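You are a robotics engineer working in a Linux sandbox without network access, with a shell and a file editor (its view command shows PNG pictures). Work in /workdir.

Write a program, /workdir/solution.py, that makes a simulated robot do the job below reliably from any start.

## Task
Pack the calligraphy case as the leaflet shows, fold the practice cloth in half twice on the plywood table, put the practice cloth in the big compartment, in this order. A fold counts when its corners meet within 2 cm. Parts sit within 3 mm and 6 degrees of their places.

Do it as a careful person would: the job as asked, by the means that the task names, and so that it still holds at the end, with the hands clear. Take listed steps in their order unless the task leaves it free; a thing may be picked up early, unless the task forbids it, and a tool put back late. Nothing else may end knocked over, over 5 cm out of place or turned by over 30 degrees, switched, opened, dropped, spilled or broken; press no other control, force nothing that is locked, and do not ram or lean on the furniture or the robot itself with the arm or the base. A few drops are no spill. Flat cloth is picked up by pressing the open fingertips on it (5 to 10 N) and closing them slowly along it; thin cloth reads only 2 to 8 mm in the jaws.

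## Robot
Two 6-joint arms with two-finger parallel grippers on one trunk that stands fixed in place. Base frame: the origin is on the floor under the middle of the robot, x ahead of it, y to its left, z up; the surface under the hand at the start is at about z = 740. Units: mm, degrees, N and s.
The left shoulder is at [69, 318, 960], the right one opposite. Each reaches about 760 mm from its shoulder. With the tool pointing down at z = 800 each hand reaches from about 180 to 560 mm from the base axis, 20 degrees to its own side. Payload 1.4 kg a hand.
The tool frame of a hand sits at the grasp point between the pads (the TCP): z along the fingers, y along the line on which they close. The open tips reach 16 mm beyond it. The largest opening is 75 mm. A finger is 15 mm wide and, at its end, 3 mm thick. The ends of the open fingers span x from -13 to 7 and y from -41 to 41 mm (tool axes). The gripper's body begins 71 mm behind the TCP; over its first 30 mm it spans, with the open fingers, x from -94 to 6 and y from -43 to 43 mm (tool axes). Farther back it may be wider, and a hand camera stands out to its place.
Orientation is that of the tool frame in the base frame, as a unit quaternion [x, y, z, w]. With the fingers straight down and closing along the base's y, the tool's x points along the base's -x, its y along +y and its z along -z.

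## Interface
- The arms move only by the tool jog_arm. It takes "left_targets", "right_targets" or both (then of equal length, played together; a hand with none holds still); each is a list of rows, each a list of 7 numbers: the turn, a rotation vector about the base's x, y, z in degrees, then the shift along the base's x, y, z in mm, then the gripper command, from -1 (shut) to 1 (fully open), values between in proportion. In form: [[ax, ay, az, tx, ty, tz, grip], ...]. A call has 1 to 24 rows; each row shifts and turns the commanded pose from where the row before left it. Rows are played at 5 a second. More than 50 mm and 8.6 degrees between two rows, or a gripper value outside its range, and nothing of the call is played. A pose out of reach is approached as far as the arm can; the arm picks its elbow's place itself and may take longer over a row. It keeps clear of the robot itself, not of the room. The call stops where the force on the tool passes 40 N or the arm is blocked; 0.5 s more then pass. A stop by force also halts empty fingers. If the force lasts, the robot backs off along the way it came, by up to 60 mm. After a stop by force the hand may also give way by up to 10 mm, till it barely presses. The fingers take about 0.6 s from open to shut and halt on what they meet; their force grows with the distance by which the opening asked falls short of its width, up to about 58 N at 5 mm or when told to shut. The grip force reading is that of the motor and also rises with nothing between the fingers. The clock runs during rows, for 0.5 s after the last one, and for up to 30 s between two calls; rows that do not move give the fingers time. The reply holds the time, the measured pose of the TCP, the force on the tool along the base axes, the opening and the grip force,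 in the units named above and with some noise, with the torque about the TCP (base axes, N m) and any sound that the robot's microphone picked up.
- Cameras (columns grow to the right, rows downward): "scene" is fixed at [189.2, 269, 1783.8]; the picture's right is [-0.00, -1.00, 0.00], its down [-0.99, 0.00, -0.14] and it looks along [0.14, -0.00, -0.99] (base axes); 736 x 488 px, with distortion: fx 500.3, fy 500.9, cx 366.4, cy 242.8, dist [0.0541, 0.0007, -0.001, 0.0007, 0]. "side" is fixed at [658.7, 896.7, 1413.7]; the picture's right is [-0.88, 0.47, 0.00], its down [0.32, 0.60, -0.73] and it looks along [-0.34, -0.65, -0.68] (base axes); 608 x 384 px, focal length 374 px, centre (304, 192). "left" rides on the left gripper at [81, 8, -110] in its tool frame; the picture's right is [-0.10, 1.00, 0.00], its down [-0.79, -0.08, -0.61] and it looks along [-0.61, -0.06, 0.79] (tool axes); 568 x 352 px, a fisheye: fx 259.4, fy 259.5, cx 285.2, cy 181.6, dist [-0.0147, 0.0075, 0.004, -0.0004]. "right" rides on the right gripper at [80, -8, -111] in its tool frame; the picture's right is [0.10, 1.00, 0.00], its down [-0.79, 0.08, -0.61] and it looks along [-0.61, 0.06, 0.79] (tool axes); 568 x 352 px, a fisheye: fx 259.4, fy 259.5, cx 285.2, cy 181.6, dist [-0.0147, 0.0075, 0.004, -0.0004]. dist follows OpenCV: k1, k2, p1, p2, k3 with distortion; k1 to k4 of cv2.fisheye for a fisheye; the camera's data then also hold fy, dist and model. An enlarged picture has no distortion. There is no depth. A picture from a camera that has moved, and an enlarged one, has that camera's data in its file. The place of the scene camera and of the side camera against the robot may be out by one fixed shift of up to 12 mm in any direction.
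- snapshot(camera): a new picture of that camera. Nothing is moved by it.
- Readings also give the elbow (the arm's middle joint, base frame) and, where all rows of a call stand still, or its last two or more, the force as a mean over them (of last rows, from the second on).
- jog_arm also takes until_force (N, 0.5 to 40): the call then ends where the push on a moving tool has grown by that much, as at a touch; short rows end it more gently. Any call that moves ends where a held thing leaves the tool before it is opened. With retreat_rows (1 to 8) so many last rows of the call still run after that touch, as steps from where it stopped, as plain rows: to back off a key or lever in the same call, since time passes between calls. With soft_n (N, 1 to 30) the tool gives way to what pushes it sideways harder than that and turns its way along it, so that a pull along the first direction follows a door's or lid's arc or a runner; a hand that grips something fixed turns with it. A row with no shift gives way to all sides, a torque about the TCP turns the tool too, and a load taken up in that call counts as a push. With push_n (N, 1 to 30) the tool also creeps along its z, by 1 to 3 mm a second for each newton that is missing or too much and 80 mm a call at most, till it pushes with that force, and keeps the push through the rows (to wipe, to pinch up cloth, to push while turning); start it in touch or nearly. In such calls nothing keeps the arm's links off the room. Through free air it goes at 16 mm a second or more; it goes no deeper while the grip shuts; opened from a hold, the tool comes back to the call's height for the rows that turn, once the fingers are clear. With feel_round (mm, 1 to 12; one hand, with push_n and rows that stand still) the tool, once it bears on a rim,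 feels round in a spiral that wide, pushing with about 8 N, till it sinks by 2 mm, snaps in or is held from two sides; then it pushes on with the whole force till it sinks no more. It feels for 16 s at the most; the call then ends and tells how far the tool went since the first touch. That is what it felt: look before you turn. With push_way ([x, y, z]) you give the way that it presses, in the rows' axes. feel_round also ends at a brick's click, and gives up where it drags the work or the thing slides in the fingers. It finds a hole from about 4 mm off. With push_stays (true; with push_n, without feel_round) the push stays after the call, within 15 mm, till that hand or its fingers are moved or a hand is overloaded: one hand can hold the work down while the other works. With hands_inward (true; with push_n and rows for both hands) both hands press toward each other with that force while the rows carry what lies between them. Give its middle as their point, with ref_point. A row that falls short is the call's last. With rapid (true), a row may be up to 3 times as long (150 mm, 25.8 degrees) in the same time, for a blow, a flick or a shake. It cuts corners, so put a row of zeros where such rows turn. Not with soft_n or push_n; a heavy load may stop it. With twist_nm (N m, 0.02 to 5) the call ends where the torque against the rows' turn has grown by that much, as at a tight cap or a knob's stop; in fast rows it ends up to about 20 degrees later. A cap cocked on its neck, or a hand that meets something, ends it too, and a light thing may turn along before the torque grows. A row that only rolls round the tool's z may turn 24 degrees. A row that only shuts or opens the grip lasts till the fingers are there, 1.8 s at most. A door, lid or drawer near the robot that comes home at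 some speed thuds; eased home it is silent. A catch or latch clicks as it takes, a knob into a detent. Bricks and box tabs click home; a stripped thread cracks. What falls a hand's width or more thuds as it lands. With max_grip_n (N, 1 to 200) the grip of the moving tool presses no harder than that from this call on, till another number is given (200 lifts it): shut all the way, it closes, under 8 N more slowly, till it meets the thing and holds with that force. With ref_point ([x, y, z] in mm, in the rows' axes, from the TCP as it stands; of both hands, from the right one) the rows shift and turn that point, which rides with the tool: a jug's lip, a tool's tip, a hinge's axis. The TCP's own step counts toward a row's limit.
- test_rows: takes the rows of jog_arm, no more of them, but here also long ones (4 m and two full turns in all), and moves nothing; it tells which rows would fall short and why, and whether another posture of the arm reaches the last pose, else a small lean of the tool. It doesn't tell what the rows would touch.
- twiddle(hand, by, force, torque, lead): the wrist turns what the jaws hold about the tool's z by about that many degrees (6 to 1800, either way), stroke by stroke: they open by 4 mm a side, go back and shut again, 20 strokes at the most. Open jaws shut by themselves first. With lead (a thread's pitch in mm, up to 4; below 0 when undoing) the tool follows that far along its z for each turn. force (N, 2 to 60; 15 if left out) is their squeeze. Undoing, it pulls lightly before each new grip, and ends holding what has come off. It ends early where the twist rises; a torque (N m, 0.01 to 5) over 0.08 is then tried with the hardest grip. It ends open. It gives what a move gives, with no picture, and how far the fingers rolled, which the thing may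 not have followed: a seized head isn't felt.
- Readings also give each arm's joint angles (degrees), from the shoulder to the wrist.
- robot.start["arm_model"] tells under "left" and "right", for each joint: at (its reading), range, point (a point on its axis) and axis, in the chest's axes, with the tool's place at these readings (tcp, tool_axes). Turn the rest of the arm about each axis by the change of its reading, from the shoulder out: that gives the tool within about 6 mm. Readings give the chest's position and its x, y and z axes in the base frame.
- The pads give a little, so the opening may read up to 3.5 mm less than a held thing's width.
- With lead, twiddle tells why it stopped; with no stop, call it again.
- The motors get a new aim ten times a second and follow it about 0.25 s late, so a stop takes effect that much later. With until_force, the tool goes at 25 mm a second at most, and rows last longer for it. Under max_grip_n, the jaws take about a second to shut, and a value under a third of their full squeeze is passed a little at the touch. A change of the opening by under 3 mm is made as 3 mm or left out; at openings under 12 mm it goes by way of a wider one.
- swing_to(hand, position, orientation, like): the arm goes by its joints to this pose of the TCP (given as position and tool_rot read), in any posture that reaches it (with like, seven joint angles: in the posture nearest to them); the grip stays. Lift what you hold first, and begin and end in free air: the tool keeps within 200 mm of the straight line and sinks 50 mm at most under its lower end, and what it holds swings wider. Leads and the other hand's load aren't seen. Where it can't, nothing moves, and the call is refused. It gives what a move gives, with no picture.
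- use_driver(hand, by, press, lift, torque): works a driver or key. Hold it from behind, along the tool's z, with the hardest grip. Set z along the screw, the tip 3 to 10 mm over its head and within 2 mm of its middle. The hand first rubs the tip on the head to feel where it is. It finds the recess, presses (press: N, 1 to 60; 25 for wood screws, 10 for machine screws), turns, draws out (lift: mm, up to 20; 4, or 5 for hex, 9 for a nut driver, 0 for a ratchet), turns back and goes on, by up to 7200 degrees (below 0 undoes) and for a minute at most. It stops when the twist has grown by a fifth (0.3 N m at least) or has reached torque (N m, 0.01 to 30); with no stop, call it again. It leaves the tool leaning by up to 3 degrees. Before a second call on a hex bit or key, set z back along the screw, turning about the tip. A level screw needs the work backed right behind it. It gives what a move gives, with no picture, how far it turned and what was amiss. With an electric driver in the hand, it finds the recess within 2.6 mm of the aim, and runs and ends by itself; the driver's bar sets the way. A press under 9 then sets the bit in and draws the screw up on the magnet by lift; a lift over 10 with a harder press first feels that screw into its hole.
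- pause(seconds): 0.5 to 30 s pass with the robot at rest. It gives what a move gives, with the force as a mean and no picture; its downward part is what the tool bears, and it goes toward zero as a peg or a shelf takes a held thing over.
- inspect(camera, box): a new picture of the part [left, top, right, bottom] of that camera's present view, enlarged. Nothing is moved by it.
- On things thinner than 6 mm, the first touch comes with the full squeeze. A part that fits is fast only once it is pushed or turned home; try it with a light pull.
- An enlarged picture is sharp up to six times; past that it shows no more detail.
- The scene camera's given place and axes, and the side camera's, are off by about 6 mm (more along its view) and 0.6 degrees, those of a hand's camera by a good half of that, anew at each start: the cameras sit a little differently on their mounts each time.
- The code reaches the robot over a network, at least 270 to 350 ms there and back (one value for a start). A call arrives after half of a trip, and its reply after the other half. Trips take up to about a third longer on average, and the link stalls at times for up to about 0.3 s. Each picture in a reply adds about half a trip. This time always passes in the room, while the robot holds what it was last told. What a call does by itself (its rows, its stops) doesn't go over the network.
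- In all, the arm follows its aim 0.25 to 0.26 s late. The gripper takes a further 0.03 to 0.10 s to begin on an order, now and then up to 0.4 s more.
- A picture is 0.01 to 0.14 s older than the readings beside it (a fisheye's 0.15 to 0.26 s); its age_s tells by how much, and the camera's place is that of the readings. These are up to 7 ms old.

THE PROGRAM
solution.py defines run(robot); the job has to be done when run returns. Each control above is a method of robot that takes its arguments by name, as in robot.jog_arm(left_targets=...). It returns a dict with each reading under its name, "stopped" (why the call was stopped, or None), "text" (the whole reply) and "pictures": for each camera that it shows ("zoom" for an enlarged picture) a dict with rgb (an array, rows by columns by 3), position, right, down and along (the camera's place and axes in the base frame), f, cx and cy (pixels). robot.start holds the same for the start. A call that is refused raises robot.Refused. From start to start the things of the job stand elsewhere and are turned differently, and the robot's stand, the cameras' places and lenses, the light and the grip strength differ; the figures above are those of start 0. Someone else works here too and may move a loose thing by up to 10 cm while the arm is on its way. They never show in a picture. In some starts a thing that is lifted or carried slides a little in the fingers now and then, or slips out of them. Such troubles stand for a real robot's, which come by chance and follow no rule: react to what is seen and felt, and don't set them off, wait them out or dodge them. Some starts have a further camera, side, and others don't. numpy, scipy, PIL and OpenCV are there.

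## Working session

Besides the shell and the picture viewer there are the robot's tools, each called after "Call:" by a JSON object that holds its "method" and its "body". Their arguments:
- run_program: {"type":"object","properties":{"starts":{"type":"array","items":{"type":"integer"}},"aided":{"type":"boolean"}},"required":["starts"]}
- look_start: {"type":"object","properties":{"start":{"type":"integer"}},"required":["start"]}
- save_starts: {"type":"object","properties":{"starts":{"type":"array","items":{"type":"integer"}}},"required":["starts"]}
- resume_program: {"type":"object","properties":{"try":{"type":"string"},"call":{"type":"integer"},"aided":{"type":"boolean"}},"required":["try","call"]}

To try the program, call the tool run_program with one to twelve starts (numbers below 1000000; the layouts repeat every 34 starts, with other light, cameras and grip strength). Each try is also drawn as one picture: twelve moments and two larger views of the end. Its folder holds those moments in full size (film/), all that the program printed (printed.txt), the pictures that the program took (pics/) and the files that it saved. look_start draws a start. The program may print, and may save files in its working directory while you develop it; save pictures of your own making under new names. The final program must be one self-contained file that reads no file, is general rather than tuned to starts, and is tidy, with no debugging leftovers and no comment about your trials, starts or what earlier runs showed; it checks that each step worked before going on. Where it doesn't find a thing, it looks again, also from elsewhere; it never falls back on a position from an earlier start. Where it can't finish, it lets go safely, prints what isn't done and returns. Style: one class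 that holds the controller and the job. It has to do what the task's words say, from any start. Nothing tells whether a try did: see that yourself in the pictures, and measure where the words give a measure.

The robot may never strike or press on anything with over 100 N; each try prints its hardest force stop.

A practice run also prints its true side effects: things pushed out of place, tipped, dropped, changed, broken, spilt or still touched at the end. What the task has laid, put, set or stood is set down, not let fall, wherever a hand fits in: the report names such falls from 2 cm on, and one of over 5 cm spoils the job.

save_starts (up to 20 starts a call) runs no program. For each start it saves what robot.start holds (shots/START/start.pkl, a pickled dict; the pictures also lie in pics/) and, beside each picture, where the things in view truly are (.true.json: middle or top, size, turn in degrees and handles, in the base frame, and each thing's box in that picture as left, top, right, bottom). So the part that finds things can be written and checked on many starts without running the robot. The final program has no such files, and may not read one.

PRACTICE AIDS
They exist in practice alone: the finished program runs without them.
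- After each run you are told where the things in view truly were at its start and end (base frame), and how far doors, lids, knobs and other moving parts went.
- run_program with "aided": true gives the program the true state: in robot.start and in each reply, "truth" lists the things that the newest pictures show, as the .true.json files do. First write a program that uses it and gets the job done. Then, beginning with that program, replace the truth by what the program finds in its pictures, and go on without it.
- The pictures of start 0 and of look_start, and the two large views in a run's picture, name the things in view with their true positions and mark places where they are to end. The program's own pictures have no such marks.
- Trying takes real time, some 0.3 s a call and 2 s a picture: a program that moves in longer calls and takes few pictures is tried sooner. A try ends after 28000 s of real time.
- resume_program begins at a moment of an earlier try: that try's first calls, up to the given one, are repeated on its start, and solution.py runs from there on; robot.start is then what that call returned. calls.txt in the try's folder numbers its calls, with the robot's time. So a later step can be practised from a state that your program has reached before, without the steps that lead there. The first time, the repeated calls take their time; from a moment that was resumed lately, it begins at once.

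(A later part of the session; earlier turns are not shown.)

```bash
cd /workdir; ls; ls src dev; wc -l src/*
```

```text
dev
pics
runs
shots
solution.py
src
start0
view
dev:
V.pkl
V2.pkl
__pycache__
ba.py
build.py
cam.py
colours.pkl
data.py
ed.py
exp.py
fitcase.py
fr.py
g.py
kin.py
l.py
lab.py
lab3.py
lab4.py
m.py
main.py
mont.py
moved.py
o.txt
o1.txt
o2.txt
rig.py
rp.py
sol_pack.py
t1.py
t10.py
t11.py
t12.py
t13.py
t14.py
t15.py
t16.py
t17.py
t18.py
t19.py
t2.py
t20.py
t21.py
t22.py
t23.py
t24.py
t25.py
t26.py
t27.py
t28.py
t29.py
t3.py
t30.py
t31.py
t32.py
t33.py
t34.py
t35.py
t36.py
t4.py
t40.py
t41.py
t42.py
t43.py
t44.py
t45.py
t46.py
t47.py
t48.py
t49.py
t5.py
t6.py
t7.py
t8.py
t9.py
trace_.py
truth.py
vis.py
why.py
world.py
zm.py

src:
10_geometry.py
20_vision.py
30_things.py
35_ground.py
37_search.py
38_cloth_model.py
40_control.py
50_find.py
60_parts.py
70_cloth.py
  189 src/10_geometry.py
  296 src/20_vision.py
  192 src/30_things.py
   60 src/35_ground.py
  269 src/37_search.py
   74 src/38_cloth_model.py
  373 src/40_control.py
   75 src/50_find.py
  343 src/60_parts.py
   92 src/70_cloth.py
 1963 total
```

```bash
cd /workdir; cat solution.py; echo ------; cat dev/lab4.py; echo ------; cat dev/lab3.py
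```

```text
import sys; sys.path.insert(0,'/workdir/dev')
from lab4 import *
def run(robot):
    j=Lab4(Recorder(robot)); STATE.job=j
    try: work(j)
    except Exception as e: log(traceback.format_exc()); print('FAILED',repr(e)[:100])
def work(j):
    j.setup(); v=start_number()//34%4; cx,cy=origin(j.case.pose)[:2]
    c=j.see('flat',origin(j.case.pose)+(16,359,0)); K=c.corners
    ends=K[0]+unit(K[1]-K[0])*(171-15); C0=crease_between(*ends); span=norm(ends[1]-ends[0])-2*INSET
    H=shift((max(cx-150,235)+137,cy+188+40+100,741))@turn(Z,-90)
    j.stage='f1'; plan=j.duet(draping(C0,H@shift((-85,0,0)),186,1),span)
    j.pinch({h:p[0] for h,p in plan.paths.items()},50,11); j.carry2(plan,'f1'); c=j.see('f1',origin(H),0)
    for k in range(3):
        C=j.corners(); gap=[36,40,32,44][v] if k==0 else [32,36,28,40][v]; top,bot=C[[2,3]],C[[1,0]]
        if k: bot=bot+[(0,[-10,0][k-1],0)]
        def anchor(P,z): return crease_between(*(P*(1,1,0)+(0,0,z)))@shift((-(gap+4),0,0))
        A,E=anchor(top,742),anchor(bot,742); sp=norm(top[1]-top[0])-24; h=[90,50,50][k]
        fr=[lift(25)@A,lift(h)@A@shift((-15,0,0)),lift(h)@E@shift((-45,0,0)),lift(h/2)@E@shift((-12,0,0)),lift(12)@E,lift(4)@E]
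        r=j.handle(f'n{k}',A,sp,-1,gap,[9,9,7,7][v],fr,look_at=3)
        log('ADJ',k,gap,'held',r.gaps,'wanted',xy(bot-top),'tips moved',xy([r.t1[h]-r.t0[h] for h in('right','left')]),'top moved',xy(r.C[[2,3]]-top),'bottom moved',xy(r.C[[1,0]]-C[[1,0]]),'mismatch',xy(r.C[[2,3]]-r.C[[1,0]]))
        c=j.see('f1',origin(H),0)
    checkpoint(j,'half')
    for k in range(6):
        kind,gap,force,wipe,roll=[[('T1',50,12,0,0),('T1',62,12,0,0),('T2',50,12,0,0)],[('T2',50,12,0,0),('T2',42,12,0,0),('T1',50,12,45,0)],[('T1',56,16,0,25),('T2',56,12,0,25),('T2',50,8,45,0)],[('T2',46,12,0,-20),('T1',56,12,0,-20),('T1',44,16,0,0)]][v][k//2]
        C=j.corners(); pair=C[[1,2]]; fwd=1-2*(k%2)
        u=unit(c.corners[k%2,1]-c.corners[k%2,0]) if k==0 else np.array([0,1.,0]); corner=pair.mean(0)*(1,1,0)+(0,0,744)
        d=gap+4 if kind=='T1' else gap-10; sp=124
        A=crease_between(corner+13*u,corner+(13+sp)*u)@shift((fwd*d,0,0))
        if k==0: x0=origin(A)[0]-d
        xe=(x0+274+45-d) if fwd>0 else x0+d; E=shift((xe,*origin(A)[1:])); D=xe-origin(A)[0]
        fr=[lift(25)@A]+[shift(origin(A)*(1-t)+origin(E)*t+z*UP) for t,z in((.15,60),(.35,85),(.55,90),(.75,65),(.92,28))]+[lift(14)@E,lift(8)@E]
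        r=j.handle(f'g{k}',A,sp,fwd,gap,force,fr,drop=5 if kind=='T2' else 0,look_at=5,wipe=fwd*wipe,roll=fwd*roll,open_to=45)
        log('FLIP',k,kind,gap,force,wipe,roll,'held',r.gaps,'before',xy(r.B[[1,2]]-r.t0['right']),'after',xy(r.C[[1,2]]-r.t1['right']),'z',r.C[[1,2],2].round().tolist(),'others moved',xy(r.C[[0,3]]-r.B[[0,3]]))
        j.see(f'g{k}',origin(H),0)
------
from lab3 import *
class Lab4(Lab3):
    def rub2(s,hands,gap,force,slide,pivots=None,roll=0):
        """slide: world vector per mm of closing; roll: extra roll (deg) about pivots[h] over the closing"""
        g0={h:s.arms[h].gap for h in hands}
        for _ in range(4):
            steps=2+int(max(abs(s.arms[h].gap-gap) for h in hands)/6); closed=np.r_[np.zeros(4),np.linspace(0,1,steps),1]; rows=np.arange(len(closed)); cmds={}; grips={}
            for h in hands:
                arm=s.arms[h]; lead=backward(h,arm.command)-arm.q; pressing=-np.degrees(force*levers(h,arm.q,16*UP)/1000/STIFFNESS)
                leads=lead+np.outer(np.minimum((rows+1)/3,1),pressing-lead); T=shift(np.outer(closed*(arm.gap-gap),slide))@forward(h,arm.q)
                if roll:
                    P=shift(apply(T,16*UP))@pivots@shift(0*UP); T=P@turn(Y,roll*closed*(arm.gap-gap)/(g0[h]-gap))@inverse(P)@T
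                way=backward(h,T); fr=np.clip((way-arm.q)/.5,-1,1)*LEADS[1]*.8
                cmds[h]=lift(0.3*(rows%2))@forward(h,way+leads+fr); grips[h]=np.clip((arm.gap+(gap-arm.gap)*closed)/37.5-1,-1,1)
            if s.send(cmds,grips): return
    def handle(s,tag,A,span,inward,gap,force,frames,drop=0,look_at=None,open_to=40,wipe=0,roll=0,hands=SIDE,spans=None):
        """A: anchor frame (inner fingers), inward=+-1 along its x. frames: later anchor frames."""
        F=[A@shift((-inward*gap/2,0,0)),*frames]; plan=s.duet(np.array(F),span)
        if not np.isfinite(plan.cost): log('NO PLAN',tag); raise RuntimeError('no plan '+tag)
        P={h:plan.paths[h] for h in hands}; B=s.c(tag+' before'); ang=-inward*np.degrees(drop/gap)
        poses={h:A@turn(Y,ang)@inverse(A)@P[h][0] for h in P}
        if spans is not None:
            for h in P: P[h]=[P[h][0]]+[shift(f[:3,1]*SIDE[h]*(sp-span)/2)@T for T,f,sp in zip(P[h][1:],frames,spans)]
        for h,T in s.apart(poses,80).items(): s.travel(h,T,gap); s.look(h)
        s.move({h:[s.raised(h,T,35),lift(18)@T,lift(8)@T] for h,T in poses.items()},10,learn=True); s.move(poses,4)
        s.rub2(poses,0,force,A[:3,0]*inward/2,A@shift(-apply(inverse(A)@shift(origin(A)),0*UP)*0)*np.r_[1,1,1,0]+np.diag([0,0,0,1]),ang)
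        t0={h:apply(s.tool(h),16*UP) for h in P}; s.c(tag+' shut')
        s.move({h:[lift(2)@s.tool(h),P[h][1]] for h in P},8); gaps=[s.arms[h].gap for h in P]; U=s.c(tag+' up')
        for h in P: s.shot(tag+'up_'+h,cam=h)
        k=look_at or 2
        s.move({h:P[h][2:k+1] for h in P},12); s.c(tag+' over')
        for h in P: s.shot(tag+'over_'+h,cam=h)
        if roll:
            E=frames[-1]
            for h in P: P[h][-2:]=[f@turn(Y,roll)@inverse(f)@T for f,T in zip(frames[-2:],P[h][-2:])]
        s.move({h:P[h][k+1:] for h in P},8); t1={h:apply(s.tool(h),16*UP) for h in P}; s.c(tag+' down')
        for h in P: s.shot(tag+'down_'+h,cam=h)
        for _ in range(3):
            if s.send({h:np.repeat(s.arms[h].command[None],4,0) for h in P},{h:np.linspace(s.arms[h].grip,open_to/37.5-1,5)[1:] for h in P}): break
        if wipe: s.move({h:shift(frames[-1][:3,0]*wipe+3*UP)@s.tool(h) for h in P},8)
        s.let_go(P,open_to); C=s.c(tag+' free')
        return Record(B=B,C=C,U=U,t0=t0,t1=t1,gaps=gaps)
def xy(v): return np.round(np.array(v)[...,:2]).astype(int).tolist()
------
from lab import *
class Lab3(Lab):
    pinch=Job.pinch; postures=Job.postures
    def c(s,tag):
        s.robot.snapshot(camera='scene'); c=s.true('practice cloth')
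        if c: C=s.corners(); log('CLOTH',tag,C.round().astype(int).tolist(),c.get('lies_open'),c['top_z'],'gaps',[a.gap for a in s.arms.values()],'tips',[apply(s.tool(h),16*UP).round().tolist() for h in SIDE]); return C
    def rub(s,hands,gap,force):
        t=STATE.t; Job.rub(s,hands,gap,force); s.c('shut'); log('rub dt',round(STATE.t-t,1))
        for h in hands: s.shot(s.stage+'shut_'+h,cam=h)
    def carry2(s,plan,tag):
        n=len(plan.paths['left']); P=plan.paths; log('PLAN',tag,round(plan.cost),{h:[(int(heading(-T[:3,0])),int(angle_between(T[:3,2],-UP))) for T in P[h][::3]] for h in SIDE})
        s.c('up')
        s.move({h:P[h][2:3] for h in SIDE},14); s.c('half')
        for h in SIDE: s.shot(tag+'half_'+h,cam=h)
        s.move({h:P[h][3:n-4] for h in SIDE},14); s.robot.pause(seconds=1); s.c('hang'); s.shot(tag+'hang',origin(s.tool('left')+s.tool('right'))/2-70*UP,600,'side')
        s.move({h:P[h][n-4:] for h in SIDE},10); s.c('down')
        s.let_go(SIDE); s.c('free')
    def see(s,tag,near,yaw=0):
        c=s.find_cloth(near,yaw); log('SEEN',tag,'frame',origin(c.frame).round(),round(heading(c.frame[:3,0]),1),'size',c.size.round(),'area',round(c.area/343/274,3),c.corners[...,:2].round().reshape(4,2).tolist())
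        s.shot(tag,origin(c.frame),480); C=s.corners()
        if tag=='f1': log('RESULT f1',[apply(inverse(c.frame),C[b])[:2].round()-apply(inverse(c.frame),C[a])[:2].round() for a,b in((0,3),(1,2))])
        elif tag!='flat': log('RESULT',tag,'spread',round(norm(C[:,None]-C).max()),(C-C.mean(0))[:,:2].round().tolist())
        return c
    def setup(s):
        Lab.setup(s)
        from world import world
        for p,q in zip(s.parts,world(s.robot.start['truth'],s.tw).parts): p.pose=q.pose
```

```bash
cd /workdir; cat src/38_cloth_model.py src/70_cloth.py
```

```text
# ------------------------------------------------------------------------------------------- cloth

CLOTH = np.array([343.0, 274.0])
INSET = 14.0


def fingertips(yaw, tilt):
    """The tool pose that has the lower edge of the fingertips at the origin."""
    T = hand_pose(np.zeros(3), yaw, tilt)
    return lift(5.6 * np.abs(T[..., 2, 0])) @ T @ lift(-16)


def clearance(left, right):
    """The room between the arms for each pair of tool poses, with balls standing for the links."""
    balls = []
    for hand, T in zip(SIDE, (left, right)):
        top, elbow, bend, wrist = map(origin, chain(hand, backward(hand, T))[1:5])
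        arm = np.stack([top, (top + elbow) / 2, elbow, (elbow + bend) / 2, bend, wrist], -2)
        tool = apply(T, [(0, 0, 0), (-22, 0, -38), (-58, 0, -90), (-25, 0, -90), (81, 0, -110)])
        balls.append(np.concatenate([arm, tool], -2))
    radii = np.array([70, 70, 84, 66, 80, 76, 20, 34, 50, 50, 24])
    return (norm(balls[0][:, None, :, None] - balls[1][:, None]) - radii[:, None] - radii).min((2, 3))


def draping(start, end, flap, side):
    """Frames of a crease that is lifted at one place and laid down at another.

    The crease runs along a frame's y. Its flaps, which are so long, come to lie on the given side
    of the last frame's x.
    """
    hung = [lift(flap + 10) @ start, end @ shift((side * (flap + 12), 0, flap + 10))]
    spin = heading((inverse(start) @ end)[:3, X])
    steps = np.linspace(0, 1, 2 + int(max(abs(spin) / 15, norm(origin(hung[1] - hung[0])) / 70)))[:, None]
    carried = (shift(origin(hung[0]) + steps * origin(hung[1] - hung[0]) - origin(start))
               @ start @ turn(Z, spin * steps[:, 0]))
    return np.array([start, *(lift(np.array([25, flap / 2])) @ start), *carried,
                     *(end @ shift([(side * out, 0, up) for out, up in
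                                    ((0.7 * flap + 10, 0.7 * flap + 4), (0.35 * flap + 10, 0.35 * flap + 6),
                                     (14, 12), (0, 7))]))])


def cloth_outline(view, centre, table, blanked):
    """The points round the largest patch of the cloth's colour near a place."""
    low = centre[:2] - 280
    tint = tints(plan_view(view, low, low + 560, TABLE + 4, 1.0)) - view.white
    red, blue, bright = np.moveaxis(cv2.GaussianBlur(tint, (3, 3), 0), -1, 0)
    mask = np.uint8((red < 0.3) & (np.abs(blue - 0.07) < 0.17) & (bright > -1))
    mask *= cover(np.zeros_like(mask), table - low, 1)
    for body in blanked:
        cover(mask, shadow(view, apply(body.pose, body.shape.points), TABLE + 4) - low, 0)
    for operation in (cv2.MORPH_CLOSE, cv2.MORPH_OPEN):
        mask = cv2.morphologyEx(mask, operation, np.ones((7, 7)))
    outlines, _ = cv2.findContours(mask, cv2.RETR_EXTERNAL, cv2.CHAIN_APPROX_NONE)
    return np.float32(low + max(outlines, key=cv2.contourArea, default=np.zeros((1, 1, 2)))[:, 0, ::-1])


def cloth_shape(points, yaw):
    """The rectangle round an outline, turned about by yaw, and the outline's corners.

    The corners are indexed by their side along the rectangle's x, then y, the lower first.
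    """
    middle, _, angle = cv2.minAreaRect(points)
    frame = shift((*middle, TABLE + 1)) @ turn(Z, yaw + (angle - yaw + 45) % 90 - 45)
    points = np.c_[points, np.full(len(points), TABLE + 1)]
    flat = apply(inverse(frame), points)[:, :2]
    corners = points[[[(flat @ (x, y)).argmax() for y in (-1, 1)] for x in (-1, 1)]]
    return Record(frame=frame, size=np.ptp(flat, axis=0), corners=corners,
                  area=cv2.contourArea(np.float32(flat)))


def crease_between(right, left):
    return shift((right + left) / 2) @ turn(Z, heading(left - right) - 90)



    # ----------------------------------------------------------------------------------- the cloth

    def postures(self, hand, end, spin, field, pinched=None):
        """The best tool poses for a hand at its end of a crease, with their costs and tilts.

        To pinch, both fingertips lie level. Later the hand may roll about the crease.
        """
        tilt, roll = grid(np.arange(-45, 46, 5), [0] if pinched is None else np.arange(-60, 61, 10))
        T = end @ turn(Y, roll) @ fingertips(spin, tilt)
        margin = np.minimum(self.reach_margin(hand, T), self.reach_margin(hand, lift(12) @ T))
        points, keep_off = hand_points(0, 75 if pinched is None else 30)
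        room = (headroom(field, apply(T, points)) - keep_off)[:, points[:, 2] < 5].min(1)
        cost = ((tilt / 20) ** 2 + ((tilt - (pinched or 0)) / 15) ** 2 + (roll / 15) ** 2
                + np.maximum(0, 9 - margin) + np.maximum(0, 6 - room))
        best = np.flatnonzero((margin > 2.5) & (room > 0))
        best = best[cost[best].argsort()[:50]]
        return Record(poses=T[best], costs=cost[best], tilts=tilt[best])

    def duet(self, frames, span):
        """The cheapest paths on which the hands, span apart, hold a crease through its frames."""
        field = np.maximum(self.obstacles(), widened(height_field([self.trunk]), 12))
        best = Record(cost=np.inf)
        for spins in zip(*grid((90, -90), (90, -90))):
            plan, pinched = Record(cost=0, paths={hand: [] for hand in SIDE}), [None, None]
            for frame in frames:
                left, right = both = [
                    self.postures(hand, frame @ shift((0, SIDE[hand] * span / 2, 0)), spin, field, tilt)
                    for hand, spin, tilt in zip(SIDE, spins, pinched)]
                room = clearance(left.poses, right.poses)
                costs = left.costs[:, None] + right.costs + np.maximum(0, 35 - room) / 2
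                costs[~(room > 8)] = np.inf
                plan.cost += costs.min(initial=np.inf) * (3 if pinched[0] is None else 1)
                if plan.cost >= best.cost:
                    break
                chosen = np.unravel_index(costs.argmin(), costs.shape)
                for hand, options, k in zip(SIDE, both, chosen):
                    plan.paths[hand].append(options.poses[k])
                if pinched[0] is None:
                    pinched = [options.tilts[k] for options, k in zip(both, chosen)]
            best = min(best, plan, key=lambda plan: plan.cost)
        return best

    def find_cloth(self, near, yaw=0):
        """Measure the cloth from above, with the arms out of the way."""
        for hand in SIDE:
            self.park(hand, 50)
        inside = near[1] < apply(self.case.pose, (0, 188, 0))[1]
        blanked = [self.leaflet, *self.bodies(self.case if inside else None)]
        return cloth_shape(cloth_outline(self.scene_view(near, 800), near, self.table, blanked), yaw)

    def rub(self, hands, gap, force):
        """Bring the fingers slowly to a gap while their tips press down."""
        for _ in range(4):
            steps = 2 + int(max(abs(self.arms[hand].gap - gap) for hand in hands) / 6)
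            closed = np.r_[np.zeros(4), np.linspace(0, 1, steps), 1]
            rows, commands, grips = np.arange(len(closed)), {}, {}
            for hand in hands:
                arm = self.arms[hand]
                lead = backward(hand, arm.command) - arm.q
                pressing = -np.degrees(force * levers(hand, arm.q, 16 * UP) / 1000 / STIFFNESS)
                leads = lead + np.outer(np.minimum((rows + 1) / 3, 1), pressing - lead)
                commands[hand] = lift(0.3 * (rows % 2)) @ forward(hand, arm.q + leads)
                grips[hand] = np.clip((arm.gap + (gap - arm.gap) * closed) / 37.5 - 1, -1, 1)
            if self.send(commands, grips):
                return

    def apart(self, poses, height):
        """The hands' poses that much higher, and as much farther from each other."""
        away = unit((origin(poses['left'] - poses['right'])) * (1, 1, 0)) if len(poses) > 1 else 0 * UP
        return {hand: self.raised(hand, shift(SIDE[hand] * height / 2 * away) @ T, height)
                for hand, T in poses.items()}

    def pinch(self, poses, gap, force):
        """Pinch up the cloth at these tool poses and lift it a little."""
        for hand, T in self.apart(poses, 80).items():
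            self.travel(hand, T, gap)
            self.look(hand)
        self.move({hand: [self.raised(hand, T, 35), lift(18) @ T, lift(8) @ T] for hand, T in poses.items()},
                  10, learn=True)
        self.move(poses, 4)
        self.rub(poses, 0, force)
        self.move({hand: [lift(2) @ self.tool(hand), self.raised(hand, T, 25)] for hand, T in poses.items()}, 8)

    def let_go(self, hands, gap=30):
        """Open the fingers and lift the hands off the cloth."""
        commands = {hand: np.repeat(self.arms[hand].command[None], 3, 0) for hand in hands}
        while not self.send(commands, {hand: gap / 37.5 - 1 for hand in hands}):
            commands = {hand: np.repeat(self.arms[hand].command[None], 3, 0) for hand in hands}
        poses = {hand: self.tool(hand) for hand in hands}
        clear = self.apart(poses, 80)
        self.move({hand: [self.raised(hand, T, 30), clear[hand]] for hand, T in poses.items()}, 12)
```

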